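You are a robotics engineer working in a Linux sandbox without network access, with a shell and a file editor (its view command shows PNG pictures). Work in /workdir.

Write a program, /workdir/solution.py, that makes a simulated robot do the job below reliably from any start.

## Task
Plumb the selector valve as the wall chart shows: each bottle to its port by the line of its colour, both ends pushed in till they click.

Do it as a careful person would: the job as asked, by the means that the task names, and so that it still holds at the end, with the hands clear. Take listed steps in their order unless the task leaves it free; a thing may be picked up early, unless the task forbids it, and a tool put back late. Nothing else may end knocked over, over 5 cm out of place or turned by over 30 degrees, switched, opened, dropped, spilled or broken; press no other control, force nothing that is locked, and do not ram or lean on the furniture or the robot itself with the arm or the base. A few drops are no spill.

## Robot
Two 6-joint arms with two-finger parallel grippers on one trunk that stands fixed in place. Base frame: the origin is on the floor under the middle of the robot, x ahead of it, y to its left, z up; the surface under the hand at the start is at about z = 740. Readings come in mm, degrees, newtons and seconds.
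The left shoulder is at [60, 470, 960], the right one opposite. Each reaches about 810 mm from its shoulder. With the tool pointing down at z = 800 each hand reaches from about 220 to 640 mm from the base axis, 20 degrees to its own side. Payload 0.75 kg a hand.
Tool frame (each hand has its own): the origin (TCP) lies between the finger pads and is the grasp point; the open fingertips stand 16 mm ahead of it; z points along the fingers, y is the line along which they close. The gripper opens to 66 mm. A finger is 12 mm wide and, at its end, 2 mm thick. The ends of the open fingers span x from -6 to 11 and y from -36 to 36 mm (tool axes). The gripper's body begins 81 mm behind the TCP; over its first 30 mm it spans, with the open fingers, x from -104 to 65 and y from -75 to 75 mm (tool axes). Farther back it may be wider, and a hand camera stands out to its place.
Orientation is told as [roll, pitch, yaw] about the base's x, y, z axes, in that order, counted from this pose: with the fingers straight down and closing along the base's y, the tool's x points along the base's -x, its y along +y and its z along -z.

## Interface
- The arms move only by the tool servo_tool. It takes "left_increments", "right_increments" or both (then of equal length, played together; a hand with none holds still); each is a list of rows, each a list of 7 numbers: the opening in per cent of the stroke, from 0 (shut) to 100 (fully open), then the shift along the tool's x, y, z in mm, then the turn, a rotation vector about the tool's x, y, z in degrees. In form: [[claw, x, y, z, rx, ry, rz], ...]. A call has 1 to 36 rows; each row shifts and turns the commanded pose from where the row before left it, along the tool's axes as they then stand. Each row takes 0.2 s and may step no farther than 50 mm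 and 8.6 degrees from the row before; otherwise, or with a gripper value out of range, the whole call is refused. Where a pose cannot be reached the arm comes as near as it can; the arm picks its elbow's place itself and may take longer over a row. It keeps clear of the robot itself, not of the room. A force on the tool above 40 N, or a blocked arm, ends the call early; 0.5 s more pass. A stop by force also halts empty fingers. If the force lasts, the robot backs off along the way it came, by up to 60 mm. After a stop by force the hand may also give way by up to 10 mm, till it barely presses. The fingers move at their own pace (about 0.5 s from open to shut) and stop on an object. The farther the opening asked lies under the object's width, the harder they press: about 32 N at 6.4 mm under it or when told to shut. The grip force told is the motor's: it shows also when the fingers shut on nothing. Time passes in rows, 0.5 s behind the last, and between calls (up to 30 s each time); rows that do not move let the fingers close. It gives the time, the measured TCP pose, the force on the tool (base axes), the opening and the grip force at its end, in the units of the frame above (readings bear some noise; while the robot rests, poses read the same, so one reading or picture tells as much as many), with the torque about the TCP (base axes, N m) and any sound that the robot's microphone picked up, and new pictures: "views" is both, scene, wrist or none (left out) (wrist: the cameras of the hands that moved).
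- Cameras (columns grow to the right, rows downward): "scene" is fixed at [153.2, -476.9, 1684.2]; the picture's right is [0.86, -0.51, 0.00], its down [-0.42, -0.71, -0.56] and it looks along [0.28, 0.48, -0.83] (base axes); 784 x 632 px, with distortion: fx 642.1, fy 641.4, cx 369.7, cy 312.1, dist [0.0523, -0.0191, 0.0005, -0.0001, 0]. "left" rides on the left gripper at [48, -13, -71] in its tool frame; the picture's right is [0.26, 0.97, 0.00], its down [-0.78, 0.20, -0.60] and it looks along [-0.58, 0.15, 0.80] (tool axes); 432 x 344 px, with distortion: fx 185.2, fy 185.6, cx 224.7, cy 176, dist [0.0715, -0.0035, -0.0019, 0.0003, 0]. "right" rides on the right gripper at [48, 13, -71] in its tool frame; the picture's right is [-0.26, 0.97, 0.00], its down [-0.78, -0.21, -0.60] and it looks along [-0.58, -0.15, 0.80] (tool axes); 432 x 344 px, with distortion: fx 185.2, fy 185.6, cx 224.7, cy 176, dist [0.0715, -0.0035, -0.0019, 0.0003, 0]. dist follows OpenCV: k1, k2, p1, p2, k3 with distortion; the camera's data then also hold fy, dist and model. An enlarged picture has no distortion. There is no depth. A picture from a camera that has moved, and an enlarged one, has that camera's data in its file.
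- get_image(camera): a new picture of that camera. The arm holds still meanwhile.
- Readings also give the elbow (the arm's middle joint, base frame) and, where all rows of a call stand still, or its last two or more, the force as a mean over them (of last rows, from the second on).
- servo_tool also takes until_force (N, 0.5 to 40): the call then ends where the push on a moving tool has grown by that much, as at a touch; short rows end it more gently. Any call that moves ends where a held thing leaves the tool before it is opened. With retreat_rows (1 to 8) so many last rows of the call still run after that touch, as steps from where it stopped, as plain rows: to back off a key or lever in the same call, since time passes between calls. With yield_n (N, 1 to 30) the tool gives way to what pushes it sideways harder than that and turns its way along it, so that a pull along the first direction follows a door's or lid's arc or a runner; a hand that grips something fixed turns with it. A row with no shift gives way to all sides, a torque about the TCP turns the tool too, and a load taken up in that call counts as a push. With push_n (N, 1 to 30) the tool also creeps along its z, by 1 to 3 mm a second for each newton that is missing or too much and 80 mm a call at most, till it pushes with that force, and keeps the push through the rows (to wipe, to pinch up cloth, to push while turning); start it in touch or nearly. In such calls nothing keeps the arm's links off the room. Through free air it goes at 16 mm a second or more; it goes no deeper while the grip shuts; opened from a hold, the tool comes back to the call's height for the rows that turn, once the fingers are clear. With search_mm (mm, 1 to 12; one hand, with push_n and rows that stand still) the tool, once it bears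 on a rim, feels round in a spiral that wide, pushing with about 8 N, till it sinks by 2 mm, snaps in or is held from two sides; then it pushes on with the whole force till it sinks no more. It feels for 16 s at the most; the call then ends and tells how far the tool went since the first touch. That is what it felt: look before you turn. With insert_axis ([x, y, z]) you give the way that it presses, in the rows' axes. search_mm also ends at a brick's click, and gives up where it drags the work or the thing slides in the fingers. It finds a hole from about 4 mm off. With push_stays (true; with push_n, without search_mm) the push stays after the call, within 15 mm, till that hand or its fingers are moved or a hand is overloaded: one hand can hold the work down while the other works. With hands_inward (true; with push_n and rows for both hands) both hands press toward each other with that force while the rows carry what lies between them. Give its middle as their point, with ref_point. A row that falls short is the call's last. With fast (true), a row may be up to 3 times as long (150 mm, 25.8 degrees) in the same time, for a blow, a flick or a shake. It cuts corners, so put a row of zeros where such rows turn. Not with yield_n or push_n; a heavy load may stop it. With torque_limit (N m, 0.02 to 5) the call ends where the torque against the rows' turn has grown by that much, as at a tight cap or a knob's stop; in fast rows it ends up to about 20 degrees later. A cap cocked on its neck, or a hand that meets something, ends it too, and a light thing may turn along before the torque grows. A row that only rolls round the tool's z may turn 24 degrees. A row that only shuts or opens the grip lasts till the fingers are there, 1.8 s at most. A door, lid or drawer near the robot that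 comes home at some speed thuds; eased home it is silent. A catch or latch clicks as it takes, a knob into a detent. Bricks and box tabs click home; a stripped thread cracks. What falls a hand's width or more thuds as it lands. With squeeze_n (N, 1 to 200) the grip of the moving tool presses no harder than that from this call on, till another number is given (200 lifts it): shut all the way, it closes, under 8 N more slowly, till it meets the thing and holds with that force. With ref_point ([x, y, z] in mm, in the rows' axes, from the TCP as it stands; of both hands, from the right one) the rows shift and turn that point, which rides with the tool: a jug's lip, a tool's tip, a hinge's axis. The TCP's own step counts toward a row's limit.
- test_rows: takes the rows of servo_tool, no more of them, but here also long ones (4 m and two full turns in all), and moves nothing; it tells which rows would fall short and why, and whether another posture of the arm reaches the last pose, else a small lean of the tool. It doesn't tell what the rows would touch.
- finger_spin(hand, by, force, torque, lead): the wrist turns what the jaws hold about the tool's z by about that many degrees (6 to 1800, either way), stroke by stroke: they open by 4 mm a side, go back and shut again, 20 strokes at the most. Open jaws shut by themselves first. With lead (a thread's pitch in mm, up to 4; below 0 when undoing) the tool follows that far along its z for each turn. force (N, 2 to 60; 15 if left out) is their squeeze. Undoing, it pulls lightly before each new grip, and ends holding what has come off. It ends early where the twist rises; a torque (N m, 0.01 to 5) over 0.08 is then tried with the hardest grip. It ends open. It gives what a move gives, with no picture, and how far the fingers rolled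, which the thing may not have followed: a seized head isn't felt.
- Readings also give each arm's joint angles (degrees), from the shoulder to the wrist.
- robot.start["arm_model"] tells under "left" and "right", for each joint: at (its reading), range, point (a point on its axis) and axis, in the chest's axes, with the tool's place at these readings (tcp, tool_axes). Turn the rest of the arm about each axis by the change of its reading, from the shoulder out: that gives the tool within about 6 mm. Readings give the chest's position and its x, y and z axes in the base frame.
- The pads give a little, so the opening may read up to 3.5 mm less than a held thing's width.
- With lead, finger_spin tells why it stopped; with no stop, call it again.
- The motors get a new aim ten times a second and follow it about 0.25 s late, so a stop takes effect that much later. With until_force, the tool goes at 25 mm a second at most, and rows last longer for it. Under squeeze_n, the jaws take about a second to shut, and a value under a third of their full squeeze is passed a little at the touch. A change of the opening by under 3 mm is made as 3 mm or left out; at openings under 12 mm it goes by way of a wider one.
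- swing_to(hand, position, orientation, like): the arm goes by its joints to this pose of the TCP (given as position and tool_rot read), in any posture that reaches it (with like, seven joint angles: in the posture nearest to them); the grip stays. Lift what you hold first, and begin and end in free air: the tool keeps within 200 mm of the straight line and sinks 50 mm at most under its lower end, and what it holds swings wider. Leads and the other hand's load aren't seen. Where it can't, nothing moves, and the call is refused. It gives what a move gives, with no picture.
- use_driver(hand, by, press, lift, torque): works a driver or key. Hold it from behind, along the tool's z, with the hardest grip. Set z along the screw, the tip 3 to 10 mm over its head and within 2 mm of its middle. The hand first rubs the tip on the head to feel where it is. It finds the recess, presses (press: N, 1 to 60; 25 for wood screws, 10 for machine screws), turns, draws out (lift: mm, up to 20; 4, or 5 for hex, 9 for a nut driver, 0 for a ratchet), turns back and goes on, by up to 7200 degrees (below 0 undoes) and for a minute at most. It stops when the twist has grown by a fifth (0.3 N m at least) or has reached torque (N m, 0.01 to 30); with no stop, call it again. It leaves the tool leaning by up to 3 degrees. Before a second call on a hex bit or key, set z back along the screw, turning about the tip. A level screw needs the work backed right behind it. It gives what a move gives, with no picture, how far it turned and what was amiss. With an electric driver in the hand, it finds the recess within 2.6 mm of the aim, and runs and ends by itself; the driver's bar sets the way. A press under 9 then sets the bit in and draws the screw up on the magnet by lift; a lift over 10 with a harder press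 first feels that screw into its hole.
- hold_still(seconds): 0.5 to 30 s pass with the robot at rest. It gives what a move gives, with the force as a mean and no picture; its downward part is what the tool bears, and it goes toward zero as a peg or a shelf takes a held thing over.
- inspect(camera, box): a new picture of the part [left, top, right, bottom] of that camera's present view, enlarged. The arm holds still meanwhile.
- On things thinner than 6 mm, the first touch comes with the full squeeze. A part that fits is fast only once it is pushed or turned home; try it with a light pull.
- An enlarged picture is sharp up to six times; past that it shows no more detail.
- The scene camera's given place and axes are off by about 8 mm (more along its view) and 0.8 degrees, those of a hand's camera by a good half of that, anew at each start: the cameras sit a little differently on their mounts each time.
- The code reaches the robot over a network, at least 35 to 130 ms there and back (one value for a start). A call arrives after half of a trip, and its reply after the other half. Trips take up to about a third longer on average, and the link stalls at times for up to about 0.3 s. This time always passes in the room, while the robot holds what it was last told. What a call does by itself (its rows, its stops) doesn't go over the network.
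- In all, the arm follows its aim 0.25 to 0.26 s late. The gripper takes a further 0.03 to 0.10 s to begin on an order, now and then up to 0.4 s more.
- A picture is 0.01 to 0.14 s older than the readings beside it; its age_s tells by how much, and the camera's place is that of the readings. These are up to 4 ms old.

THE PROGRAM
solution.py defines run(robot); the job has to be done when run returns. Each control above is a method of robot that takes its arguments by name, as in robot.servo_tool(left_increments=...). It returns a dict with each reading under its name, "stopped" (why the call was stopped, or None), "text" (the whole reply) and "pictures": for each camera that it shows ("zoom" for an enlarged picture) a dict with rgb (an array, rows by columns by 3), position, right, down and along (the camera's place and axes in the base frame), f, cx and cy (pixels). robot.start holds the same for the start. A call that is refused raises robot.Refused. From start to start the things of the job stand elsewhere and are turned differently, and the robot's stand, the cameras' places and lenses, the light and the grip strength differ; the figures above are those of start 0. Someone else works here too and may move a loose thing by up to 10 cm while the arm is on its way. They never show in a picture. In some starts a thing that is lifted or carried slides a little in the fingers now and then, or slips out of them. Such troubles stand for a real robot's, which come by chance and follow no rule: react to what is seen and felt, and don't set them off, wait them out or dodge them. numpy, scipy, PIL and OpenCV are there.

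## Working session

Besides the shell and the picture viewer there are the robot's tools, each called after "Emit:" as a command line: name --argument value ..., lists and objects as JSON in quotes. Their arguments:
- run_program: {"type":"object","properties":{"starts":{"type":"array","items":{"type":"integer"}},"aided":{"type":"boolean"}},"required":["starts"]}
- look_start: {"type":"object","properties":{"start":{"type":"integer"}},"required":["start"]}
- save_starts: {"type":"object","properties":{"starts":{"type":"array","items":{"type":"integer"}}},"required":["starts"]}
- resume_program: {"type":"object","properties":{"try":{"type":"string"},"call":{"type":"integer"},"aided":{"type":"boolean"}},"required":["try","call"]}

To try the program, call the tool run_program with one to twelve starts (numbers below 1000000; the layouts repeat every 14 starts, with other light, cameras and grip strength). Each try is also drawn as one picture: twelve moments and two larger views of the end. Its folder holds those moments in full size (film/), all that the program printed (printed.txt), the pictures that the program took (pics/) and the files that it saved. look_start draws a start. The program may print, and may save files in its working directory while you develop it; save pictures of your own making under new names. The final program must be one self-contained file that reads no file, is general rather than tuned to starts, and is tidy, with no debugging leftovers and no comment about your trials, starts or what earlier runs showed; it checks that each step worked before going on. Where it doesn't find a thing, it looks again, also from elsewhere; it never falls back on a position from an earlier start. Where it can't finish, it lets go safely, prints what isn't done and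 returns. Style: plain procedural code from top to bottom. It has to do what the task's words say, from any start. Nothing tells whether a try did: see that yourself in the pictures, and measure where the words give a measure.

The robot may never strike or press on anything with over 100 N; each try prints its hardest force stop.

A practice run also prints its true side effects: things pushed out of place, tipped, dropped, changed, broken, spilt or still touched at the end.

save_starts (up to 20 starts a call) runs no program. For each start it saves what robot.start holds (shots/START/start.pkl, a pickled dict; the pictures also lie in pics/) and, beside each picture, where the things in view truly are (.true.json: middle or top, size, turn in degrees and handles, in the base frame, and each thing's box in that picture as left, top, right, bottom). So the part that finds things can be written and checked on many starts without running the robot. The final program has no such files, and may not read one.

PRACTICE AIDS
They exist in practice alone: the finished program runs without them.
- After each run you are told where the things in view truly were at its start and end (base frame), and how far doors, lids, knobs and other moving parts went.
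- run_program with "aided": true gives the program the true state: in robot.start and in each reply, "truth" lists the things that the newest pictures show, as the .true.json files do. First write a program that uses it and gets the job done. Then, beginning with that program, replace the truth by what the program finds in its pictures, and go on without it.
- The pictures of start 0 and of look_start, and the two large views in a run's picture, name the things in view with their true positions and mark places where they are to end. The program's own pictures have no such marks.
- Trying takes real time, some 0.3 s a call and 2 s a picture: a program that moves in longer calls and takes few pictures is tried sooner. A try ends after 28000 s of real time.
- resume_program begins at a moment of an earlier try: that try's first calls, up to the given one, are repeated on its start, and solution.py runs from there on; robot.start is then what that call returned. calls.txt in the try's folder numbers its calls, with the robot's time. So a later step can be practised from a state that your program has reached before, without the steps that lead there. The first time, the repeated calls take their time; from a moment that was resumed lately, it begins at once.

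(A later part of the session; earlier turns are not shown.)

```bash
cd /workdir && sed -n 1040,1570p final.py
```

```text
def other(hand):
    return HANDS[1 - HANDS.index(hand)]


def socket_index(cell, hand, colour):
    return cell.names[hand].index(colour if hand == "left" else cell.ports[colour])


def socket_of(cell, hand, colour, face=None):
    """The frame of the socket for this hand's end of a line."""
    return chain(face or cell.faces[hand], (socket_place(FACE_OF[hand], socket_index(cell, hand, colour)), np.eye(3)))


def plug_at(socket, lean, place):
    """The pose of a plug that points square at a socket, with its pin's end at a place in the socket's frame."""
    return placed(socket, np.add(place, [0, 0, PIN_END])), turn([0, 0, heading(-socket[1][:, 2])]) @ turn([lean, 0, 0])


def lying_level(cell, hand):
    return cell.faces[hand][0][2] - SOCKET_HEIGHT + PLUG_RADIUS - 2


def scan_pose(hand, scan):
    x, y, z, yaw, tilt = scan
    return np.array([x, y * SIDE[hand], z], float), tool_axes(yaw * SIDE[hand], tilt)


def refit(cell, hand, colour, plug, spread):
    """Look closely at a plug whose pose is roughly known; gives its pose and how well that fits."""
    return best_fit(zoom(cell, hand, placed(plug, PLUG_BOX), 2 + 1.5 * spread[1]), colour, [plug, plug], spread)


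def lying_guesses(cell, hand, view, colour):
    """Where plugs of a colour seem to lie in full view on the open table close by, this hand's end first."""
    guesses = [guess for guess in plug_guesses(view, colour, lying_level(cell, hand))
               if in_view(view, placed(guess, [[-36, 0, 0], [36, 0, 0]])) and np.linalg.norm(guess[0] - view.pose[0]) < 480
               and clearance(cell, np.linspace(view.pose[0], guess[0], 30)) > 0]
    return sorted(guesses[:3], key=lambda guess: -SIDE[hand] * guess[0][1])


def other_lines(view, colour, level):
    """Points of the table that lines of the other colours cover."""
    covered = np.max([tint(view.image, name) for name in HUES if name != colour], axis=0)[::2, ::2] > 0.6
    directions = rays(view, np.r_[[view.centre], 2 * np.argwhere(covered)[:, ::-1]])[1:]
    return view.pose[0] + directions * (level - view.pose[0][2]) / np.minimum(directions[:, 2:], -0.1)


def far_to_near(cell):
    """The colours in the order in which no line has to be carried over a loose one."""
    ahead = {colour: [] for colour in HUES}
    for hand in HANDS:
        missing = set(HUES)
        for scan in SCANS[:3]:
            if missing:
                travel(cell, {hand: scan_pose(hand, scan)})
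                view = snap(cell, hand)
            for colour in sorted(missing):
                for place, _ in lying_guesses(cell, hand, view, colour)[:1]:
                    if SIDE[hand] * place[1] > 0:
                        ahead[colour].append(place[0])
                        missing.remove(colour)
        travel(cell, {hand: rest_pose(hand)})
    return sorted(HUES, key=lambda colour: -np.mean(ahead[colour] or [0.0]))


def find_lying(cell, hand, colour):
    """The pose of a loose plug on the table that is this hand's to take."""
    arm, partner = cell.arms[hand], cell.arms[other(hand)]
    both_loose = partner.held is None and (partner.hand, colour) not in cell.seated
    arm.claw = 100.0
    for pose in (scan_pose(hand, scan) for scan in SCANS):
        if ease(cell, hand, pose) < 15 or np.linalg.norm(pose[0] - tool_pose(partner)[0]) < 260:
            continue
        travel(cell, {hand: pose})
        view = snap(cell, hand)
        for guess in lying_guesses(cell, hand, view, colour):
            if both_loose and SIDE[hand] * guess[0][1] < -40 or np.linalg.norm(guess[0] - tool_pose(partner)[0]) < 60:
                continue
            both_ways = [guess, guess, (guess[0], turn([0, 0, 180]) @ guess[1])]
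            closer = zoom(cell, hand, placed(guess, PLUG_BOX), 11)
            plug, quality = best_fit(closer, colour, both_ways, LYING_SPREAD * [2, 1.5, 1.5, 2, 1, 1, 2])
            if quality > GOOD_FIT and abs(plug[0][2] - lying_level(cell, hand)) < 18:
                arm.clutter = other_lines(view, colour, plug[0][2])
                return plug
    raise Trouble(f"the {hand} hand finds no loose {colour} plug")


def standing_plug(cell, hand, colour, socket):
    """The pose of a plug of this colour that is seen in a socket, and how far it stands out from home; or None."""
    plug, quality = refit(cell, hand, colour, plug_at(socket, 0.0, (0, 0, HOME + 1)), STANDING_SPREAD)
    pin = placed(chain(inverse(socket), plug), [PIN_END, 0, 0])
    return (plug, pin[2] - HOME) if quality > FAIR_FIT and np.hypot(*pin[:2]) < 5 else None


def find_standing(cell, hand, colour):
    """The pose of a plug of this colour in any socket of a hand's face, or None."""
    for face in view_face(cell, hand):
        view = snap(cell, hand)
        colouring = tint(view.image, colour)
        for index in range(5):
            socket = chain(face, (socket_place(FACE_OF[hand], index), np.eye(3)))
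            body = placed(socket, np.linspace((0, 0, 10), (0, 0, 30), 8))
            found = sample(colouring, project(view, [body])).mean() > 0.5 and standing_plug(cell, hand, colour, socket)
            if found:
                return found[0]
    return None


def check_seats(cell, hand, colours):
    """Look which of these plugs stand home in their sockets, and keep account of them."""
    doubtful = set(colours)
    for face in view_face(cell, hand):
        for colour in sorted(doubtful):
            found = standing_plug(cell, hand, colour, socket_of(cell, hand, colour, face))
            if found and found[1] < 0.9:
                doubtful.remove(colour)
                cell.seated.add((hand, colour))
        if not doubtful:
            return
    cell.seated -= {(hand, colour) for colour in doubtful}
    print(f"not seen home in the {FACE_OF[hand]}:", ", ".join(sorted(doubtful)))


# ---------------------------------------------------------------- taking and laying down

def plainest_first(tilts, leans, skews):
    styles = product(tilts, leans, skews)
    return sorted(styles, key=lambda style: 0.5 * style[0] + abs(style[1]) + 0.7 * min(abs(style[2]), 30))


# Ways to take a plug, as (tilt, lean, skew): those fit for pushing it in, and those that only serve to shift it.
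WORKING_GRIPS = plainest_first((30, 38, 46), (0, -10, 10), (0, -10, 10))
SOCKET_GRIPS = plainest_first((30, 38), (0, -15, 15, -30, 30, -45, 45), (0,))
SHIFTING_GRIPS = plainest_first((5, 25, 45), (0, -12, 12, -24, 24, -32, 32), (0, -18, 18, 180))


def grip_pose(plug, style, up=0.0):
    """Where the tool takes a level plug, or waits so many mm above that."""
    tilt, lean, skew = style
    yaw = heading(plug[1][:, 0]) + skew
    axes, sideways = tool_axes(yaw, tilt, lean), np.sin(np.radians(lean))
    tip = [-6.0 - 0.4 * max(up - 12, 0), -up * sideways, up - 5.5 + 10 * abs(sideways)]
    return plug[0] + turn([0, 0, yaw]) @ tip - axes @ TIP, axes


def grip_ease(cell, hand, plug, style):
    return min(ease(cell, hand, grip_pose(plug, style, up)) for up in (0, 55))


def grip_style(cell, hand, plug, styles, least):
    """The plainest of these ways to take a plug that leaves the arm enough room, or None."""
    style = max(styles, key=lambda style: min(grip_ease(cell, hand, plug, style), 10.0))
    return style if grip_ease(cell, hand, plug, style) > least else None


def gripping(arm):
    return arm.claw == 0 and 10.0 < arm.gap < 14.8


def take(cell, hand, colour, plug, style):
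    """Come down on a plug, looking again at each stage, and shut the fingers on it."""
    arm = cell.arms[hand]
    arm.claw = 50.0
    travel(cell, {hand: grip_pose(plug, style, 55)})
    for up, claw, within in ((12, 50.0, 2.5), (0, 34.0, 1.3), (0, 34.0, 2.0)):
        plug, quality = refit(cell, hand, colour, plug, LYING_SPREAD * (0.5 if arm.claw < 50 else 1.0))
        if quality < FAIR_FIT:
            raise Trouble(f"the {colour} plug is not where it was")
        arm.claw = claw
        settle(cell, hand, grip_pose(plug, style, up), within)
    if abs(style[1]) > 20:              # the lower finger rises as it closes, so the hand follows it down
        set_claw(cell, hand, 25.0)
        press(cell, hand, grip_pose(plug, style, -3), -3 * UP)
    place, axes = chain(inverse(tool_pose(arm)), plug)
    set_claw(cell, hand, 0.0)
    if not gripping(arm):
        raise Trouble(f"the {hand} hand did not get the {colour} plug")
    along, across = unit(axes[:, 0] * [1, 0, 1]), np.array([0.0, -np.sign(axes[0, 0]), 0.0])
    arm.held = place * [1, 0, 1], np.array([along, across, np.cross(along, across)]).T


def check_hold(cell, hand, colour):
    """See how the plug sits in the fingers now."""
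    arm = cell.arms[hand]
    for spread in (HELD_SPREAD, 2 * HELD_SPREAD, 3 * HELD_SPREAD):
        if not gripping(arm):
            break
        plug, quality = refit(cell, hand, colour, chain(tool_pose(arm), arm.held), spread)
        if quality > (GOOD_FIT if spread is HELD_SPREAD else FAIR_FIT):
            arm.held = chain(inverse(tool_pose(arm)), plug)
            return
    raise Trouble(f"the {hand} hand has lost hold of the {colour} plug")


def draw_back(cell, hands, back, up):
    """Move the held plugs back along their line, so that it stays slack, and up."""
    goals = {}
    for hand in hands:
        arm = cell.arms[hand]
        position, axes = tool_pose(arm)
        goals[hand] = position + up * UP - back * (axes @ arm.held[1])[:, 0], axes
    move(cell, goals, 12 if up else 6)


def let_go(cell, hand):
    """Open the fingers a little and raise them off the plug."""
    arm = cell.arms[hand]
    arm.held = None
    set_claw(cell, hand, 34.0)
    position, axes = tool_pose(arm)
    move(cell, {hand: (position - 25 * axes[:, 2], axes)}, 10)
    homeward = unit(arm.points[1] - position) + UP
    move(cell, {hand: (position - 35 * axes[:, 2] + 22 * homeward, axes)}, 15)


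def parking_pose(cell, hand, colour):
    """The tool's pose for laying the held plug down close by, clear of the other lines and easy to take again."""
    arm, partner = cell.arms[hand], cell.arms[other(hand)]
    position, axes = chain(tool_pose(arm), arm.held)
    axes = swing(axes[:, 0], axes[:, 0] * [1, 1, 0]) @ axes
    far_end = tool_pose(partner)[0] if partner.held else socket_of(cell, partner.hand, colour)[0]
    anchored = partner.held or (partner.hand, colour) in cell.seated
    outermost = SIDE[hand] * cell.faces[hand][0][1] + FACES[FACE_OF[hand]]["width"] / 2 + 10
    options = []
    for x, y, yaw in product(range(-150, 151, 25), range(-150, 151, 25), range(-90, 91, 30)):
        place = np.array([position[0] + x, position[1] + y, lying_level(cell, hand)])
        taut = np.linalg.norm(place - far_end) > max(400.0, np.linalg.norm(position - far_end))
        if SIDE[hand] * place[1] < outermost and not (anchored and taut):
            crowded = (np.linalg.norm(arm.clutter - place, axis=1) < 25).any()
            options.append((np.linalg.norm([x, y, 1.5 * yaw]) + 70 * crowded, place, turn([0, 0, yaw]) @ axes))
    best, most = None, 0.0
    for _, place, axes in sorted(options, key=lambda option: option[0]):
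        pose = chain((place + 8 * UP, axes), inverse(arm.held))
        merit = min(room(cell, grip_pose((place, axes), WORKING_GRIPS[0])), clearance(cell, [place]) - 25)
        if merit > most:
            merit = min(merit, grip_ease(cell, hand, (place, axes), WORKING_GRIPS[0]), 10 + ease(cell, hand, pose))
        if merit > most and ease(cell, hand, pose) > 3:
            best, most = pose, merit
        if most > 22:
            break
    if best is None:
        raise Trouble(f"the {hand} hand has nowhere to lay the {colour} plug")
    return best


def lay_down(cell, hand, colour):
    position, axes = parking_pose(cell, hand, colour)
    travel(cell, {hand: (position + 25 * UP, axes)}, 15)
    move(cell, {hand: (position, axes)}, 10)
    let_go(cell, hand)


def pick_up(cell, hand, colour):
    """Get a working grip on this hand's end of a line; a plug that lies awkwardly is shifted first."""
    plug = (hand, colour) in cell.tried and find_standing(cell, hand, colour)
    if plug:
        style = grip_style(cell, hand, plug, SOCKET_GRIPS, 2)
        if not style:
            raise Trouble(f"the {hand} hand has no room to take the {colour} plug out again")
        take(cell, hand, colour, plug, style)
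        draw_back(cell, [hand], 30, 0)
        return
    partner = cell.arms[other(hand)]
    for _ in range(4):
        plug = find_lying(cell, hand, colour)
        if partner.held and np.linalg.norm(plug[0] - tool_pose(partner)[0]) < 280:
            raise Trouble(f"the {colour} plugs lie too close together for both hands")
        style = grip_style(cell, hand, plug, WORKING_GRIPS, 5)
        if style:
            take(cell, hand, colour, plug, style)
            return
        style = grip_style(cell, hand, plug, SHIFTING_GRIPS, 2)
        if not style:
            break
        take(cell, hand, colour, plug, style)
        draw_back(cell, [hand], 5, 25)
        lay_down(cell, hand, colour)
    raise Trouble(f"the {hand} hand has no room to take the {colour} plug")


def drag_line(cell, hand):
    """Pull a line some way over the table by its held end, which draws the loose end out of its corner; then slacken it."""
    position, axes = tool_pose(cell.arms[hand])
    for share in (1.0, 0.7, 0.4):
        x = position[0] + share * (400 - position[0])
        taut, slack = ((np.array([x, position[1] + share * out * SIDE[hand], TABLE + 70]), axes) for out in (55, -15))
        if min(ease(cell, hand, taut), ease(cell, hand, slack)) > 10:
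            draw_back(cell, [hand], 0, 20)
            for goal in (taut, slack):
                travel(cell, {hand: goal}, 12)
            return


# ---------------------------------------------------------------- pushing a plug in

LOOKOUTS = ((0.4, 100, 50), (0.9, 115, 80), (0.0, 115, 65))     # share of the way to the face's middle, up, out
PUSHES = (0, 2, 3.5, 5, 6.5, 8, 9.5, 11, 12.5, 14, 16, 18, 21, 24, 28, 32, 36)
MOST_SHOVE = 45.0                       # how far pushes that do not click may slide a box in all


def socket_pose(arm, socket, lean, place):
    return chain(plug_at(socket, lean, place), inverse(arm.held))


def pin_place(arm, socket):
    return placed(chain(inverse(socket), chain(tool_pose(arm), arm.held)), [PIN_END, 0, 0])


def easiest_lean(cell, hand, socket, places):
    """How far the hand leans sideways to hold its plug at these places with the most ease."""
    arm = cell.arms[hand]

    def leeway(lean):
        poses = [socket_pose(arm, socket, lean, place) for place in places]
        return min(min(freedom(arm, pose), 5 + clearance(cell, placed(pose, BULK))) for pose in poses)

    lean = max(-SIDE[hand] * np.arange(-10, 46, 5), key=lambda lean: min(leeway(lean), 20.0) - 0.3 * abs(lean))
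    if leeway(lean) < 2:
        raise Trouble(f"the {hand} hand has no room at its socket")
    return lean


def lookout_pose(cell, hand, colour, lookout):
    """A pose over a socket from which the hand sees the face past the plug that it holds."""
    socket = socket_of(cell, hand, colour)
    place = np.array(lookout) * [placed(inverse(socket), cell.faces[hand][0])[0], 1, 1]
    return socket_pose(cell.arms[hand], socket, easiest_lean(cell, hand, socket, [place]), place)


def carry(cell, hand, colour):
    """Bring a hand's plug over its socket; the other hand keeps its end out of the way with the line slack."""
    goals = {hand: lookout_pose(cell, hand, colour, LOOKOUTS[0])}
    partner = cell.arms[other(hand)]
    if partner.held:
        work = placed(socket_of(cell, hand, colour), [0, 50, 40])
        socket = socket_of(cell, partner.hand, colour)
        poses = [socket_pose(partner, socket, 0.0, (right, 70, out)) for right in range(-260, 261, 20) for out in (80, 130)]
        goals[partner.hand] = min((pose for pose in poses if SIDE[hand] * (work - pose[0])[1] > 0), key=lambda pose: (
            abs(np.linalg.norm(pose[0] - work) - 340) + 10 * max(20 - ease(cell, partner.hand, pose), 0)))
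    travel(cell, goals, 15)


def sight_socket(cell, hand, colour):
    """The frame of the socket for the held plug, as it is seen now."""
    for lookout in LOOKOUTS:
        pose = lookout_pose(cell, hand, colour, lookout)
        if miss(tool_pose(cell.arms[hand]), pose)[0] > 15:
            travel(cell, {hand: pose}, 15)
        face = check_face(cell, hand)
        if face:
            return socket_of(cell, hand, colour, face)
    raise Trouble(f"the {FACE_OF[hand]} is not to be seen where it stood")


def aiming_place(arm, lean, aside):
    """Where the pin waits in front of a socket so that the camera sees the hole over the plug and between the fingers."""
    out = 16.0
    eye, peephole = placed(inverse(arm.held), [arm.mount[0] + arm.camera_shift, PEEPHOLE])
    through, over = (eye + sight * (PIN_END + out - eye[0]) / sight[0]
                     for sight in (peephole - eye, [PLUG_HALF, 0, PLUG_RADIUS] - eye))
    _, left, up = turn([lean, 0, 0]) @ [0.0, -through[1], min(0.0, -11.0 - over[2])]
    return aside - left, up, out


def aim_at_hole(cell, hand, colour, socket, lean):
    """The socket's frame, shifted across the line of sight to where its hole is seen from close by; or None."""
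    arm = cell.arms[hand]
    for aside in (0, 4 * SIDE[hand], -4 * SIDE[hand]):
        move(cell, {hand: socket_pose(arm, socket, lean, aiming_place(arm, lean, aside))}, 8)
        check_hold(cell, hand, colour)
        view = zoom(cell, hand, [socket[0]], 15)
        holes = find_sockets(*flatten(view, socket, (-12, 12), (-12, 12), 4.0), FACE_OF[hand], 4.0, close=True)
        if holes:
            shift = socket[1][:, :2] @ holes[0][1]
            sight = unit(socket[0] + shift - view.pose[0])
            return socket[0] + shift - sight * (shift @ sight), socket[1]
    return None


def push_home(cell, hand, socket, lean):
    """Feel the pin into the hole and push it home, a little harder each time; tells whether it clicked.

    The hand tends to ride up, which jams the pin, so it is held down a little.  The firm pushes are short,
    since a lasting one would slide the box over the table.
    """
    arm, inward = cell.arms[hand], -socket[1][:, 2]
    cell.heard = ""
    pin = pin_place(arm, socket)
    for force in PUSHES:
        near, far = (socket_pose(arm, socket, lean, (0, 0, pin[2] - stroke)) for stroke in (1.5, 4.0))
        down = -UP * np.clip(2 + pin[1], 0, 4) * (pin[2] < -1.5)
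        if pin[2] < -3.5 or force > 10:
            push, rest = pressing(arm, far, (force + 3) * inward + down), pressing(arm, near, 0.6 * force * inward + down)
            hindrance = drive(cell, {hand: [push, rest, rest]}, fast=True)
        else:
            hindrance = press(cell, hand, near, force * inward + down)
        pin = pin_place(arm, socket)
        if hindrance or "snap" in cell.heard or pin[2] < HOME - 4 or np.hypot(*pin[:2]) > 4.5:
            break
    press(cell, hand, socket_pose(arm, socket, lean, (0, 0, pin[2])), np.zeros(3))
    return "snap" in cell.heard and "pop" not in cell.heard


def plug_in(cell, hand, colour):
    """Push the held plug into its socket till it clicks, let go and see that it stays.

    Only when the hole does not show from close by, time after time, does it go by the view of the whole face.
    """
    arm = cell.arms[hand]
    for attempt in range(4):
        socket = sight_socket(cell, hand, colour)
        check_hold(cell, hand, colour)
        if not -14 < placed(inverse(arm.held), TIP)[0] < 2:
            raise Trouble(f"the {colour} plug has slid too far in the {hand} hand")
        lean = easiest_lean(cell, hand, socket, [(0, 0, HOME), (0, 30, 24)])
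        travel(cell, {hand: socket_pose(arm, socket, lean, (0, 30, 24))}, 15)
        hole = aim_at_hole(cell, hand, colour, socket, lean)
        if hole or attempt == 2:
            socket = hole or socket
            for out in (8, 3):
                move(cell, {hand: socket_pose(arm, socket, lean, (0, 0, out))}, 4)
            cell.tried.add((hand, colour))
            if push_home(cell, hand, socket, lean):
                let_go(cell, hand)
                check_seats(cell, hand, [colour])
                return
            pin = pin_place(arm, socket)
            cell.shoved[hand] += max(HOME / 2 - pin[2], 0.0)
            move(cell, {hand: socket_pose(arm, socket, lean, (*pin[:2], 16))}, 6)
            if cell.shoved[hand] > MOST_SHOVE:
                raise Trouble(f"more pushing would shove the {FACE_OF[hand]} out of place")
    raise Trouble(f"the {colour} plug does not click into the {FACE_OF[hand]}")


# ---------------------------------------------------------------- the job

def worked(step, *arguments):
    """Carry out a step and tell whether it worked."""
    try:
        step(*arguments)
    except (Trouble, ValueError, cv2.error) as trouble:
        print(trouble)
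        return False
    return True


def withdraw(cell, hand, colour):
    """Lay down what a hand holds, and take it to its place of rest."""
    arm = cell.arms[hand]
    if arm.held and gripping(arm):
        worked(lay_down, cell, hand, colour)
    if arm.claw < 100:
        worked(let_go, cell, hand)
    arm.claw = 100.0
    worked(travel, cell, {hand: rest_pose(hand)})
    worked(swing_to, cell, hand, rest_pose(hand))


def open_ends(cell, colour):
    return [hand for hand in HANDS if (hand, colour) not in cell.seated]


def holders(cell):
    return [hand for hand in HANDS if cell.arms[hand].held]


def take_line(cell, colour):
    """Take up the open ends of a line, both at once if that can be done."""
    for attempt, hand in product(range(4), open_ends(cell, colour)):
        if hand in holders(cell):
            continue
        if attempt >= 2 and holders(cell):
            worked(drag_line, cell, other(hand))
        if not worked(pick_up, cell, hand, colour):
            withdraw(cell, hand, colour)
    if holders(cell):
        draw_back(cell, holders(cell), 25, 60)
    for hand in holders(cell):
        if not worked(check_hold, cell, hand, colour):
            withdraw(cell, hand, colour)


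def plumb(cell, colour):
    """Plug in the open ends of a line.  An end that is lost or will not go in is taken up anew."""
    for _ in range(4):
        if not open_ends(cell, colour) or max(cell.shoved.values()) > MOST_SHOVE:
            return
        worked(take_line, cell, colour)
        if not holders(cell):
            return
        for hand in holders(cell):
            if worked(carry, cell, hand, colour):
                worked(plug_in, cell, hand, colour)
            withdraw(cell, hand, colour)


def prepare(cell):
    """Read the chart, and find the station and the valve."""
    for hand in HANDS:
        swing_to(cell, hand, rest_pose(hand))
    cell.ports = read_chart(cell)
    for hand in HANDS:
        find_fingertips(cell, hand)
        survey(cell, hand)
        travel(cell, {hand: rest_pose(hand)})


def plumb_all(cell):
    prepare(cell)
    order = far_to_near(cell)
    for _ in range(3):
        for colour in order:
            plumb(cell, colour)
        for hand in HANDS:
            worked(check_seats, cell, hand, [colour for colour in order if (hand, colour) in cell.tried])
            withdraw(cell, hand, None)
        if len(cell.seated) == 2 * len(HUES):
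            return


def run(robot):
    cell = new_cell(robot)
    if not worked(plumb_all, cell):
        for hand in HANDS:
            withdraw(cell, hand, None)
    missing = [f"{colour} at the {FACE_OF[hand]}" for colour in HUES for hand in open_ends(cell, colour)]
    print("not done: " + ", ".join(missing) if missing else "all five lines are plugged in at both ends")
```

```bash
cd /workdir && cp final.py solution.py && python -c "import solution; print('ok')"
```

```text
ok
```

Emit:
run_program --starts '[2001,2002,2003,2004,2005,2006,2007,2008,2009,2010,2011,2012]'

```text
start 2001: the program ran to its end; ended at 591 s after 465 calls; force stops 0; side effects: none; picture: runs/051_start2001/film.png
truly, at the start (base frame, mm): green line middle [236.0, 53.0, 743.0]; green connector middle [223.0, 293.0, 747.0], turned -1.0 degrees; green connector middle [248.0, -188.0, 747.0], turned -5.0 degrees; red line middle [284.0, 49.0, 743.0]; red connector middle [285.0, 290.0, 747.0], turned -13.0 degrees; red connector middle [282.0, -192.0, 747.0], turned -6.0 degrees; purple line middle [326.0, 17.0, 743.0]; purple connector middle [329.0, 257.0, 747.0], turned -8.0 degrees; purple connector middle [324.0, -224.0, 747.0], turned -5.0 degrees; yellow line middle [359.0, 40.0, 743.0]; yellow connector middle [359.0, 281.0, 747.0], turned -9.0 degrees; yellow connector middle [359.0, -201.0, 747.0], turned -8.0 degrees; blue line middle [398.0, 42.0, 743.0]; blue connector middle [398.0, 283.0, 747.0], turned -5.0 degrees; blue connector middle [398.0, -199.0, 747.0], turned -7.0 degrees; bottle station middle [492.0, 179.0, 826.0], turned -93.0 degrees
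truly, at the end (base frame, mm): green line middle [346.0, 34.0, 763.0]; green connector middle [427.0, 183.0, 780.0], turned -82.0 degrees; green connector middle [460.0, -134.0, 779.0], turned 174.0 degrees; red line middle [367.0, 119.0, 768.0]; red connector middle [433.0, 282.0, 780.0], turned 87.0 degrees; red connector middle [485.0, -52.0, 780.0], turned -108.0 degrees; purple line middle [331.0, -2.0, 756.0]; purple connector middle [423.0, 83.0, 779.0], turned -15.0 degrees; purple connector middle [473.0, -93.0, 780.0], turned -144.0 degrees; yellow line middle [353.0, 108.0, 759.0]; yellow connector middle [430.0, 232.0, 780.0], turned 49.0 degrees; yellow connector middle [497.0, -10.0, 780.0], turned -109.0 degrees; blue line middle [337.0, -14.0, 756.0]; blue connector middle [448.0, -175.0, 779.0], turned -142.0 degrees; bottle station middle [492.0, 179.0, 826.0], turned -93.0 degrees; selector valve middle [534.0, -111.0, 797.0], turned -107.0 degrees
all five lines are plugged in at both ends

start 2002: the program ran to its end; ended at 640 s after 492 calls; force stops 0; side effects: none; picture: runs/051_start2002/film.png
truly, at the start (base frame, mm): green line middle [237.0, 9.0, 743.0]; green connector middle [227.0, 250.0, 747.0], turned -2.0 degrees; green connector middle [247.0, -232.0, 747.0], turned -6.0 degrees; red line middle [272.0, -30.0, 743.0]; red connector middle [261.0, 210.0, 747.0], turned -10.0 degrees; red connector middle [283.0, -271.0, 747.0], turned -3.0 degrees; purple line middle [327.0, -22.0, 743.0]; purple connector middle [325.0, 219.0, 747.0], turned -7.0 degrees; purple connector middle [328.0, -263.0, 747.0], turned -4.0 degrees; yellow line middle [358.0, -55.0, 743.0]; yellow connector middle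 [356.0, 186.0, 747.0], turned -7.0 degrees; yellow connector middle [359.0, -295.0, 747.0], turned -6.0 degrees; blue line middle [395.0, -23.0, 743.0]; blue connector middle [392.0, 218.0, 747.0], turned -5.0 degrees; blue connector middle [397.0, -263.0, 747.0], turned -6.0 degrees; bottle station middle [538.0, 138.0, 826.0], turned -62.0 degrees
truly, at the end (base frame, mm): green line middle [416.0, -73.0, 763.0]; green connector middle [482.0, 107.0, 780.0], turned 122.0 degrees; green connector middle [543.0, -212.0, 780.0], turned 98.0 degrees; red line middle [392.0, 8.0, 762.0]; red connector middle [435.0, 195.0, 780.0], turned -18.0 degrees; red connector middle [530.0, -127.0, 780.0], turned -102.0 degrees; purple line middle [416.0, -99.0, 757.0]; purple connector middle [529.0, 20.0, 780.0], turned -61.0 degrees; purple connector middle [537.0, -169.0, 780.0], turned -97.0 degrees; yellow line middle [385.0, -3.0, 756.0]; yellow connector middle [458.0, 151.0, 780.0], turned 28.0 degrees; yellow connector middle [526.0, -84.0, 780.0], turned 135.0 degrees; blue line middle [430.0, -118.0, 756.0]; blue connector middle [506.0, 63.0, 780.0], turned -57.0 degrees; blue connector middle [548.0, -255.0, 780.0], turned -29.0 degrees; bottle station middle [539.0, 138.0, 826.0], turned -62.0 degrees
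all five lines are plugged in at both ends

start 2003: the program ran to its end; ended at 597 s after 480 calls; force stops 0; side effects: none; picture: runs/051_start2003/film.png
truly, at the start (base frame, mm): green line middle [223.0, -7.0, 743.0]; green connector middle [222.0, 234.0, 747.0], turned -4.0 degrees; green connector middle [225.0, -248.0, 747.0], turned -8.0 degrees; red line middle [269.0, 35.0, 743.0]; red connector middle [273.0, 276.0, 747.0], turned -13.0 degrees; red connector middle [266.0, -205.0, 747.0], turned -6.0 degrees; purple line middle [305.0, 41.0, 743.0]; purple connector middle [306.0, 281.0, 747.0], turned -7.0 degrees; purple connector middle [305.0, -200.0, 747.0], turned -5.0 degrees; yellow line middle [354.0, -39.0, 743.0]; yellow connector middle [348.0, 201.0, 747.0], turned -5.0 degrees; yellow connector middle [361.0, -280.0, 747.0], turned -5.0 degrees; blue line middle [431.0, -12.0, 743.0]; blue connector middle [446.0, 229.0, 747.0], turned -9.0 degrees; blue connector middle [416.0, -252.0, 747.0], turned -11.0 degrees; selector valve middle [549.0, -137.0, 797.0], turned -75.0 degrees
truly, at the end (base frame, mm): green line middle [398.0, -37.0, 765.0]; green connector middle [481.0, 138.0, 779.0], turned 44.0 degrees; green connector middle [498.0, -196.0, 779.0], turned -140.0 degrees; red line middle [388.0, 52.0, 764.0]; red connector middle [466.0, 237.0, 780.0], turned 25.0 degrees; red connector middle [475.0, -113.0, 780.0], turned -126.0 degrees; purple line middle [375.0, -66.0, 756.0]; purple connector middle [496.0, 40.0, 780.0], turned -74.0 degrees; purple connector middle [486.0, -154.0, 780.0], turned -87.0 degrees; yellow line middle [362.0, 45.0, 755.0]; yellow connector middle [473.0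, 188.0, 780.0], turned 31.0 degrees; yellow connector middle [464.0, -71.0, 780.0], turned 154.0 degrees; blue line middle [407.0, -87.0, 757.0]; blue connector middle [488.0, 89.0, 780.0], turned -38.0 degrees; blue connector middle [509.0, -237.0, 780.0], turned -136.0 degrees; bottle station middle [544.0, 148.0, 826.0], turned -81.0 degrees
all five lines are plugged in at both ends

start 2004: the program ran to its end; ended at 626 s after 488 calls; force stops 0; side effects: none; picture: runs/051_start2004/film.png
truly, at the start (base frame, mm): green line middle [216.0, 63.0, 743.0]; green connector middle [230.0, 304.0, 747.0], turned -8.0 degrees; green connector middle [202.0, -177.0, 747.0], turned -11.0 degrees; red line middle [276.0, 81.0, 743.0]; red connector middle [267.0, 322.0, 747.0], turned -10.0 degrees; red connector middle [285.0, -159.0, 747.0], turned -3.0 degrees; purple line middle [384.0, 40.0, 743.0]; purple connector middle [325.0, 260.0, 747.0], turned -15.0 degrees; purple connector middle [438.0, -186.0, 747.0], turned -12.0 degrees; yellow line middle [412.0, 102.0, 743.0]; yellow connector middle [363.0, 338.0, 747.0], turned 0.0 degrees; yellow connector middle [461.0, -133.0, 747.0], turned 5.0 degrees; blue line middle [382.0, 53.0, 744.0]; blue connector middle [437.0, 270.0, 747.0], turned -170.0 degrees; blue connector middle [345.0, -165.0, 747.0], turned -20.0 degrees; bottle station middle [588.0, 217.0, 826.0], turned -91.0 degrees
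truly, at the end (base frame, mm): green line middle [429.0, 57.0, 763.0]; green connector middle [524.0, 218.0, 780.0], turned 139.0 degrees; green connector middle [520.0, -111.0, 780.0], turned -92.0 degrees; red line middle [435.0, 149.0, 764.0]; red connector middle [526.0, 318.0, 780.0], turned 158.0 degrees; red connector middle [518.0, -26.0, 780.0], turned -91.0 degrees; purple line middle [402.0, 29.0, 756.0]; purple connector middle [522.0, 118.0, 780.0], turned 34.0 degrees; purple connector middle [519.0, -69.0, 780.0], turned -134.0 degrees; yellow line middle [427.0, 119.0, 757.0]; yellow connector middle [525.0, 268.0, 780.0], turned 46.0 degrees; yellow connector middle [516.0, 17.0, 779.0], turned -91.0 degrees; blue line middle [431.0, 19.0, 758.0]; blue connector middle [523.0, 168.0, 780.0], turned 15.0 degrees; blue connector middle [522.0, -154.0, 780.0], turned -128.0 degrees; rotor plate middle [385.0, -515.0, 744.0], turned -90.0 degrees
all five lines are plugged in at both ends

start 2005: the program ran to its end; ended at 693 s after 506 calls; force stops 0; side effects: none; picture: runs/051_start2005/film.png
truly, at the start (base frame, mm): green line middle [213.0, 49.0, 743.0]; green connector middle [225.0, 289.0, 747.0], turned -7.0 degrees; green connector middle [200.0, -192.0, 747.0], turned -11.0 degrees; red line middle [257.0, 82.0, 743.0]; red connector middle [264.0, 323.0, 747.0], turned -14.0 degrees; red connector middle [249.0, -159.0, 747.0], turned -7.0 degrees; purple line middle [301.0, 107.0, 743.0]; purple connector middle [302.0, 347.0, 747.0], turned -7.0 degrees; purple connector middle [301.0, -134.0, 747.0], turned -5.0 degrees; yellow line middle [341.0, 75.0, 743.0]; yellow connector middle [340.0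, 316.0, 747.0], turned -7.0 degrees; yellow connector middle [343.0, -165.0, 747.0], turned -6.0 degrees; blue line middle [392.0, 111.0, 743.0]; blue connector middle [385.0, 352.0, 747.0], turned -4.0 degrees; blue connector middle [399.0, -130.0, 747.0], turned -5.0 degrees; selector valve middle [528.0, -65.0, 797.0], turned -101.0 degrees
truly, at the end (base frame, mm): green line middle [419.0, 96.0, 766.0]; green connector middle [547.0, 240.0, 780.0], turned 68.0 degrees; green connector middle [457.0, -95.0, 780.0], turned -146.0 degrees; red line middle [447.0, 184.0, 767.0]; red connector middle [575.0, 335.0, 780.0], turned 74.0 degrees; red connector middle [472.0, -11.0, 780.0], turned -105.0 degrees; purple line middle [380.0, 80.0, 755.0]; purple connector middle [517.0, 144.0, 779.0], turned 5.0 degrees; purple connector middle [464.0, -53.0, 780.0], turned -160.0 degrees; yellow line middle [420.0, 193.0, 756.0]; yellow connector middle [561.0, 288.0, 780.0], turned 46.0 degrees; yellow connector middle [481.0, 32.0, 780.0], turned -102.0 degrees; blue line middle [407.0, 50.0, 756.0]; blue connector middle [532.0, 192.0, 780.0], turned 28.0 degrees; blue connector middle [449.0, -137.0, 780.0], turned -133.0 degrees; rotor plate middle [385.0, -515.0, 744.0], turned -90.0 degrees
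all five lines are plugged in at both ends

start 2006: the program ran to its end; ended at 645 s after 498 calls; force stops 0; side effects: none; picture: runs/051_start2006/film.png
truly, at the start (base frame, mm): green line middle [208.0, -24.0, 743.0]; green connector middle [195.0, 217.0, 747.0], turned -1.0 degrees; green connector middle [221.0, -264.0, 747.0], turned -5.0 degrees; red line middle [266.0, -55.0, 743.0]; red connector middle [279.0, 186.0, 747.0], turned -12.0 degrees; red connector middle [252.0, -295.0, 747.0], turned -7.0 degrees; purple line middle [294.0, 11.0, 743.0]; purple connector middle [324.0, 250.0, 747.0], turned -15.0 degrees; purple connector middle [264.0, -228.0, 747.0], turned -10.0 degrees; yellow line middle [358.0, -20.0, 743.0]; yellow connector middle [362.0, 221.0, 747.0], turned -8.0 degrees; yellow connector middle [354.0, -260.0, 747.0], turned -7.0 degrees; blue line middle [439.0, -54.0, 743.0]; blue connector middle [460.0, 186.0, 747.0], turned -11.0 degrees; blue connector middle [418.0, -293.0, 747.0], turned -12.0 degrees; selector valve middle [551.0, -169.0, 797.0], turned -101.0 degrees
truly, at the end (base frame, mm): green line middle [407.0, -15.0, 763.0]; green connector middle [518.0, 131.0, 779.0], turned -23.0 degrees; green connector middle [480.0, -198.0, 780.0], turned -164.0 degrees; red line middle [428.0, 72.0, 766.0]; red connector middle [535.0, 229.0, 780.0], turned 5.0 degrees; red connector middle [496.0, -114.0, 779.0], turned -178.0 degrees; purple line middle [380.0, -40.0, 756.0]; purple connector middle [502.0, 32.0, 780.0], turned -90.0 degrees; purple connector middle [488.0, -156.0, 780.0], turned 124.0 degrees; yellow line middle [406.0, 69.0, 756.0]; yellow connector middle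 [527.0, 180.0, 780.0], turned -61.0 degrees; yellow connector middle [504.0, -72.0, 780.0], turned -106.0 degrees; blue line middle [397.0, -66.0, 756.0]; blue connector middle [510.0, 81.0, 780.0], turned -79.0 degrees; blue connector middle [471.0, -240.0, 779.0], turned -151.0 degrees; selector valve middle [551.0, -169.0, 797.0], turned -101.0 degrees
all five lines are plugged in at both ends

start 2007: the program ran to its end; ended at 1124 s after 807 calls; force stops 0; side effects: none; picture: runs/051_start2007/film.png
truly, at the start (base frame, mm): green line middle [273.0, 28.0, 743.0]; green connector middle [269.0, 269.0, 747.0], turned -3.0 degrees; green connector middle [277.0, -213.0, 747.0], turned -10.0 degrees; red line middle [298.0, -41.0, 743.0]; red connector middle [261.0, 197.0, 747.0], turned 5.0 degrees; red connector middle [332.0, -280.0, 747.0], turned 7.0 degrees; purple line middle [371.0, 36.0, 743.0]; purple connector middle [365.0, 277.0, 747.0], turned -6.0 degrees; purple connector middle [377.0, -204.0, 747.0], turned -3.0 degrees; yellow line middle [409.0, -27.0, 743.0]; yellow connector middle [414.0, 214.0, 747.0], turned -3.0 degrees; yellow connector middle [406.0, -267.0, 747.0], turned -1.0 degrees; blue line middle [426.0, 37.0, 743.0]; blue connector middle [428.0, 278.0, 747.0], turned -5.0 degrees; blue connector middle [420.0, -204.0, 747.0], turned -6.0 degrees; selector valve middle [561.0, -166.0, 797.0], turned -97.0 degrees
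truly, at the end (base frame, mm): green line middle [428.0, -7.0, 759.0]; green connector middle [489.0, 183.0, 752.0], turned -115.0 degrees; green connector middle [493.0, -200.0, 780.0], turned -98.0 degrees; red line middle [457.0, 67.0, 763.0]; red connector middle [583.0, 219.0, 780.0], turned -131.0 degrees; red connector middle [503.0, -115.0, 780.0], turned -139.0 degrees; purple line middle [420.0, -36.0, 756.0]; purple connector middle [569.0, 19.0, 780.0], turned -92.0 degrees; purple connector middle [498.0, -158.0, 779.0], turned -162.0 degrees; yellow line middle [435.0, 66.0, 753.0]; yellow connector middle [579.0, 169.0, 779.0], turned 12.0 degrees; yellow connector middle [509.0, -72.0, 780.0], turned -171.0 degrees; blue line middle [436.0, -69.0, 756.0]; blue connector middle [572.0, 69.0, 780.0], turned -88.0 degrees; blue connector middle [487.0, -243.0, 780.0], turned -116.0 degrees; selector valve middle [562.0, -166.0, 797.0], turned -97.0 degrees
the left hand finds no loose green plug
the left hand finds no loose green plug
the left hand finds no loose green plug
the left hand finds no loose green plug
the left hand finds no loose green plug
the left hand finds no loose green plug
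the left hand finds no loose green plug
the left hand finds no loose green plug
the left hand finds no loose green plug
the left hand finds no loose green plug
the left hand finds no loose green plug
the left hand finds no loose green plug
the left hand finds no loose green plug
the left hand finds no loose green plug
the left hand finds no loose green plug
the left hand finds no loose green plug
not done: green at the station

start 2008: the program ran to its end; ended at 625 s after 469 calls; force stops 0; side effects: none; picture: runs/051_start2008/film.png
truly, at the start (base frame, mm): green line middle [255.0, -26.0, 743.0]; green connector middle [258.0, 214.0, 747.0], turned -10.0 degrees; green connector middle [258.0, -266.0, 747.0], turned -4.0 degrees; red line middle [307.0, -98.0, 743.0]; red connector middle [324.0, 138.0, 747.0], turned -20.0 degrees; red connector middle [333.0, -337.0, 747.0], turned 4.0 degrees; purple line middle [370.0, -65.0, 743.0]; purple connector middle [363.0, 176.0, 747.0], turned -5.0 degrees; purple connector middle [378.0, -306.0, 747.0], turned -3.0 degrees; yellow line middle [409.0, -60.0, 743.0]; yellow connector middle [409.0, 181.0, 747.0], turned -9.0 degrees; yellow connector middle [409.0, -301.0, 747.0], turned -8.0 degrees; blue line middle [457.0, -102.0, 743.0]; blue connector middle [459.0, 139.0, 747.0], turned -6.0 degrees; blue connector middle [453.0, -343.0, 747.0], turned -8.0 degrees; bottle station middle [570.0, 72.0, 826.0], turned -92.0 degrees
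truly, at the end (base frame, mm): green line middle [427.0, -99.0, 766.0]; green connector middle [506.0, 75.0, 780.0], turned -13.0 degrees; green connector middle [517.0, -270.0, 780.0], turned 111.0 degrees; red line middle [427.0, -8.0, 766.0]; red connector middle [510.0, 174.0, 780.0], turned -81.0 degrees; red connector middle [500.0, -186.0, 779.0], turned -144.0 degrees; purple line middle [391.0, -134.0, 755.0]; purple connector middle [501.0, -25.0, 780.0], turned -89.0 degrees; purple connector middle [509.0, -228.0, 780.0], turned -102.0 degrees; yellow line middle [395.0, -9.0, 755.0]; yellow connector middle [507.0, 125.0, 779.0], turned -9.0 degrees; yellow connector middle [492.0, -144.0, 780.0], turned 164.0 degrees; blue line middle [429.0, -148.0, 756.0]; blue connector middle [503.0, 25.0, 780.0], turned -86.0 degrees; blue connector middle [524.0, -313.0, 780.0], turned 105.0 degrees; selector valve middle [572.0, -216.0, 797.0], turned -79.0 degrees
all five lines are plugged in at both ends

start 2009: the program ran to its end; ended at 567 s after 448 calls; force stops 0; side effects: none; picture: runs/051_start2009/film.png
truly, at the start (base frame, mm): green line middle [233.0, 51.0, 743.0]; green connector middle [232.0, 291.0, 747.0], turned -4.0 degrees; green connector middle [235.0, -190.0, 747.0], turned -8.0 degrees; red line middle [281.0, 112.0, 743.0]; red connector middle [282.0, 353.0, 747.0], turned -13.0 degrees; red connector middle [281.0, -129.0, 747.0], turned -6.0 degrees; purple line middle [311.0, 75.0, 743.0]; purple connector middle [313.0, 316.0, 747.0], turned -7.0 degrees; purple connector middle [310.0, -166.0, 747.0], turned -5.0 degrees; yellow line middle [345.0, 72.0, 743.0]; yellow connector middle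 [348.0, 312.0, 747.0], turned -8.0 degrees; yellow connector middle [342.0, -169.0, 747.0], turned -7.0 degrees; blue line middle [388.0, 84.0, 743.0]; blue connector middle [392.0, 325.0, 747.0], turned -6.0 degrees; blue connector middle [384.0, -157.0, 747.0], turned -8.0 degrees; selector valve middle [586.0, -45.0, 797.0], turned -76.0 degrees
truly, at the end (base frame, mm): green line middle [408.0, 54.0, 767.0]; green connector middle [445.0, 236.0, 780.0], turned 59.0 degrees; green connector middle [533.0, -103.0, 779.0], turned -168.0 degrees; red line middle [401.0, 146.0, 771.0]; red connector middle [445.0, 335.0, 780.0], turned 97.0 degrees; red connector middle [513.0, -19.0, 780.0], turned -77.0 degrees; purple line middle [374.0, 15.0, 755.0]; purple connector middle [446.0, 136.0, 780.0], turned 37.0 degrees; purple connector middle [523.0, -61.0, 780.0], turned -68.0 degrees; yellow line middle [371.0, 138.0, 756.0]; yellow connector middle [446.0, 286.0, 780.0], turned 22.0 degrees; yellow connector middle [502.0, 22.0, 780.0], turned -76.0 degrees; blue line middle [415.0, 6.0, 757.0]; blue connector middle [446.0, 186.0, 780.0], turned -89.0 degrees; blue connector middle [544.0, -144.0, 780.0], turned 142.0 degrees; bottle station middle [510.0, 236.0, 826.0], turned -90.0 degrees
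all five lines are plugged in at both ends

start 2010: the program ran to its end; ended at 629 s after 490 calls; force stops 0; side effects: none; picture: runs/051_start2010/film.png
truly, at the start (base frame, mm): green line middle [236.0, 55.0, 743.0]; green connector middle [233.0, 296.0, 747.0], turned -4.0 degrees; green connector middle [238.0, -186.0, 747.0], turned -8.0 degrees; red line middle [265.0, 126.0, 743.0]; red connector middle [257.0, 366.0, 747.0], turned -10.0 degrees; red connector middle [274.0, -115.0, 747.0], turned -3.0 degrees; purple line middle [311.0, 42.0, 743.0]; purple connector middle [318.0, 282.0, 747.0], turned -9.0 degrees; purple connector middle [304.0, -199.0, 747.0], turned -6.0 degrees; yellow line middle [362.0, 112.0, 743.0]; yellow connector middle [358.0, 353.0, 747.0], turned -6.0 degrees; yellow connector middle [365.0, -129.0, 747.0], turned -5.0 degrees; blue line middle [457.0, 139.0, 743.0]; blue connector middle [470.0, 380.0, 747.0], turned -9.0 degrees; blue connector middle [444.0, -101.0, 747.0], turned -10.0 degrees; bottle station middle [620.0, 218.0, 826.0], turned -84.0 degrees
truly, at the end (base frame, mm): green line middle [443.0, 52.0, 764.0]; green connector middle [556.0, 211.0, 779.0], turned 33.0 degrees; green connector middle [516.0, -122.0, 780.0], turned -125.0 degrees; red line middle [442.0, 140.0, 763.0]; red connector middle [546.0, 311.0, 780.0], turned 59.0 degrees; red connector middle [511.0, -36.0, 780.0], turned -94.0 degrees; purple line middle [424.0, 29.0, 756.0]; purple connector middle [567.0, 112.0, 780.0], turned -81.0 degrees; purple connector middle [514.0, -79.0, 780.0], turned -132.0 degrees; yellow line middle [421.0, 140.0, 756.0]; yellow connector middle [551.0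, 261.0, 780.0], turned 0.0 degrees; yellow connector middle [509.0, 7.0, 780.0], turned -88.0 degrees; blue line middle [446.0, 9.0, 755.0]; blue connector middle [561.0, 161.0, 780.0], turned 66.0 degrees; blue connector middle [518.0, -165.0, 780.0], turned 99.0 degrees; rotor plate middle [385.0, -515.0, 744.0], turned -90.0 degrees
all five lines are plugged in at both ends

start 2011: the program ran to its end; ended at 635 s after 508 calls; force stops 0; side effects: none; picture: runs/051_start2011/film.png
truly, at the start (base frame, mm): green line middle [221.0, -35.0, 743.0]; green connector middle [242.0, -275.0, 747.0], turned -3.0 degrees; red line middle [276.0, -46.0, 743.0]; red connector middle [265.0, 194.0, 747.0], turned -10.0 degrees; red connector middle [287.0, -287.0, 747.0], turned -3.0 degrees; purple line middle [311.0, -31.0, 743.0]; purple connector middle [296.0, 209.0, 747.0], turned -4.0 degrees; purple connector middle [326.0, -271.0, 747.0], turned -1.0 degrees; yellow line middle [359.0, -10.0, 743.0]; yellow connector middle [359.0, 231.0, 747.0], turned -9.0 degrees; yellow connector middle [359.0, -251.0, 747.0], turned -8.0 degrees; blue line middle [422.0, -60.0, 743.0]; blue connector middle [452.0, 179.0, 747.0], turned -13.0 degrees; blue connector middle [392.0, -299.0, 747.0], turned -14.0 degrees; bottle station middle [568.0, 145.0, 826.0], turned -79.0 degrees; selector valve middle [533.0, -176.0, 797.0], turned -110.0 degrees
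truly, at the end (base frame, mm): green line middle [383.0, -17.0, 762.0]; green connector middle [504.0, 133.0, 779.0], turned 22.0 degrees; green connector middle [458.0, -194.0, 779.0], turned 129.0 degrees; red line middle [394.0, 65.0, 762.0]; red connector middle [486.0, 231.0, 780.0], turned 98.0 degrees; red connector middle [487.0, -113.0, 780.0], turned -156.0 degrees; purple line middle [381.0, -36.0, 757.0]; purple connector middle [522.0, 35.0, 779.0], turned -75.0 degrees; purple connector middle [473.0, -154.0, 780.0], turned -140.0 degrees; yellow line middle [386.0, 57.0, 757.0]; yellow connector middle [495.0, 182.0, 780.0], turned -21.0 degrees; yellow connector middle [501.0, -73.0, 780.0], turned -113.0 degrees; blue line middle [381.0, -62.0, 756.0]; blue connector middle [514.0, 84.0, 780.0], turned -47.0 degrees; blue connector middle [443.0, -234.0, 779.0], turned -163.0 degrees; selector valve middle [533.0, -176.0, 797.0], turned -110.0 degrees
all five lines are plugged in at both ends

start 2012: the program ran to its end; ended at 712 s after 543 calls; force stops 0; side effects: none; picture: runs/051_start2012/film.png
truly, at the start (base frame, mm): green line middle [222.0, -101.0, 743.0]; green connector middle [220.0, 139.0, 747.0], turned -4.0 degrees; green connector middle [224.0, -342.0, 747.0], turned -8.0 degrees; red line middle [274.0, -87.0, 743.0]; red connector middle [285.0, 153.0, 747.0], turned -15.0 degrees; red connector middle [263.0, -328.0, 747.0], turned -8.0 degrees; purple line middle [329.0, -42.0, 743.0]; purple connector middle [329.0, 199.0, 747.0], turned -7.0 degrees; purple connector middle [330.0, -283.0, 747.0], turned -5.0 degrees; yellow line middle [359.0, -60.0, 743.0]; yellow connector middle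 [359.0, 181.0, 747.0], turned -9.0 degrees; yellow connector middle [359.0, -301.0, 747.0], turned -8.0 degrees; blue line middle [391.0, -107.0, 743.0]; blue connector middle [394.0, 134.0, 747.0], turned -6.0 degrees; blue connector middle [388.0, -347.0, 747.0], turned -8.0 degrees; bottle station middle [568.0, 85.0, 826.0], turned -68.0 degrees
truly, at the end (base frame, mm): green line middle [389.0, -85.0, 762.0]; green connector middle [509.0, 61.0, 780.0], turned -62.0 degrees; green connector middle [476.0, -250.0, 780.0], turned 175.0 degrees; red line middle [390.0, -12.0, 762.0]; red connector middle [471.0, 154.0, 780.0], turned -44.0 degrees; red connector middle [509.0, -171.0, 780.0], turned -137.0 degrees; purple line middle [401.0, -108.0, 759.0]; purple connector middle [546.0, -32.0, 780.0], turned -67.0 degrees; purple connector middle [493.0, -210.0, 780.0], turned 173.0 degrees; yellow line middle [394.0, -23.0, 757.0]; yellow connector middle [490.0, 108.0, 780.0], turned -11.0 degrees; yellow connector middle [525.0, -131.0, 780.0], turned 158.0 degrees; blue line middle [392.0, -129.0, 757.0]; blue connector middle [528.0, 15.0, 780.0], turned -65.0 degrees; blue connector middle [459.0, -290.0, 779.0], turned 177.0 degrees; selector valve middle [552.0, -235.0, 797.0], turned -112.0 degrees
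all five lines are plugged in at both ends
```

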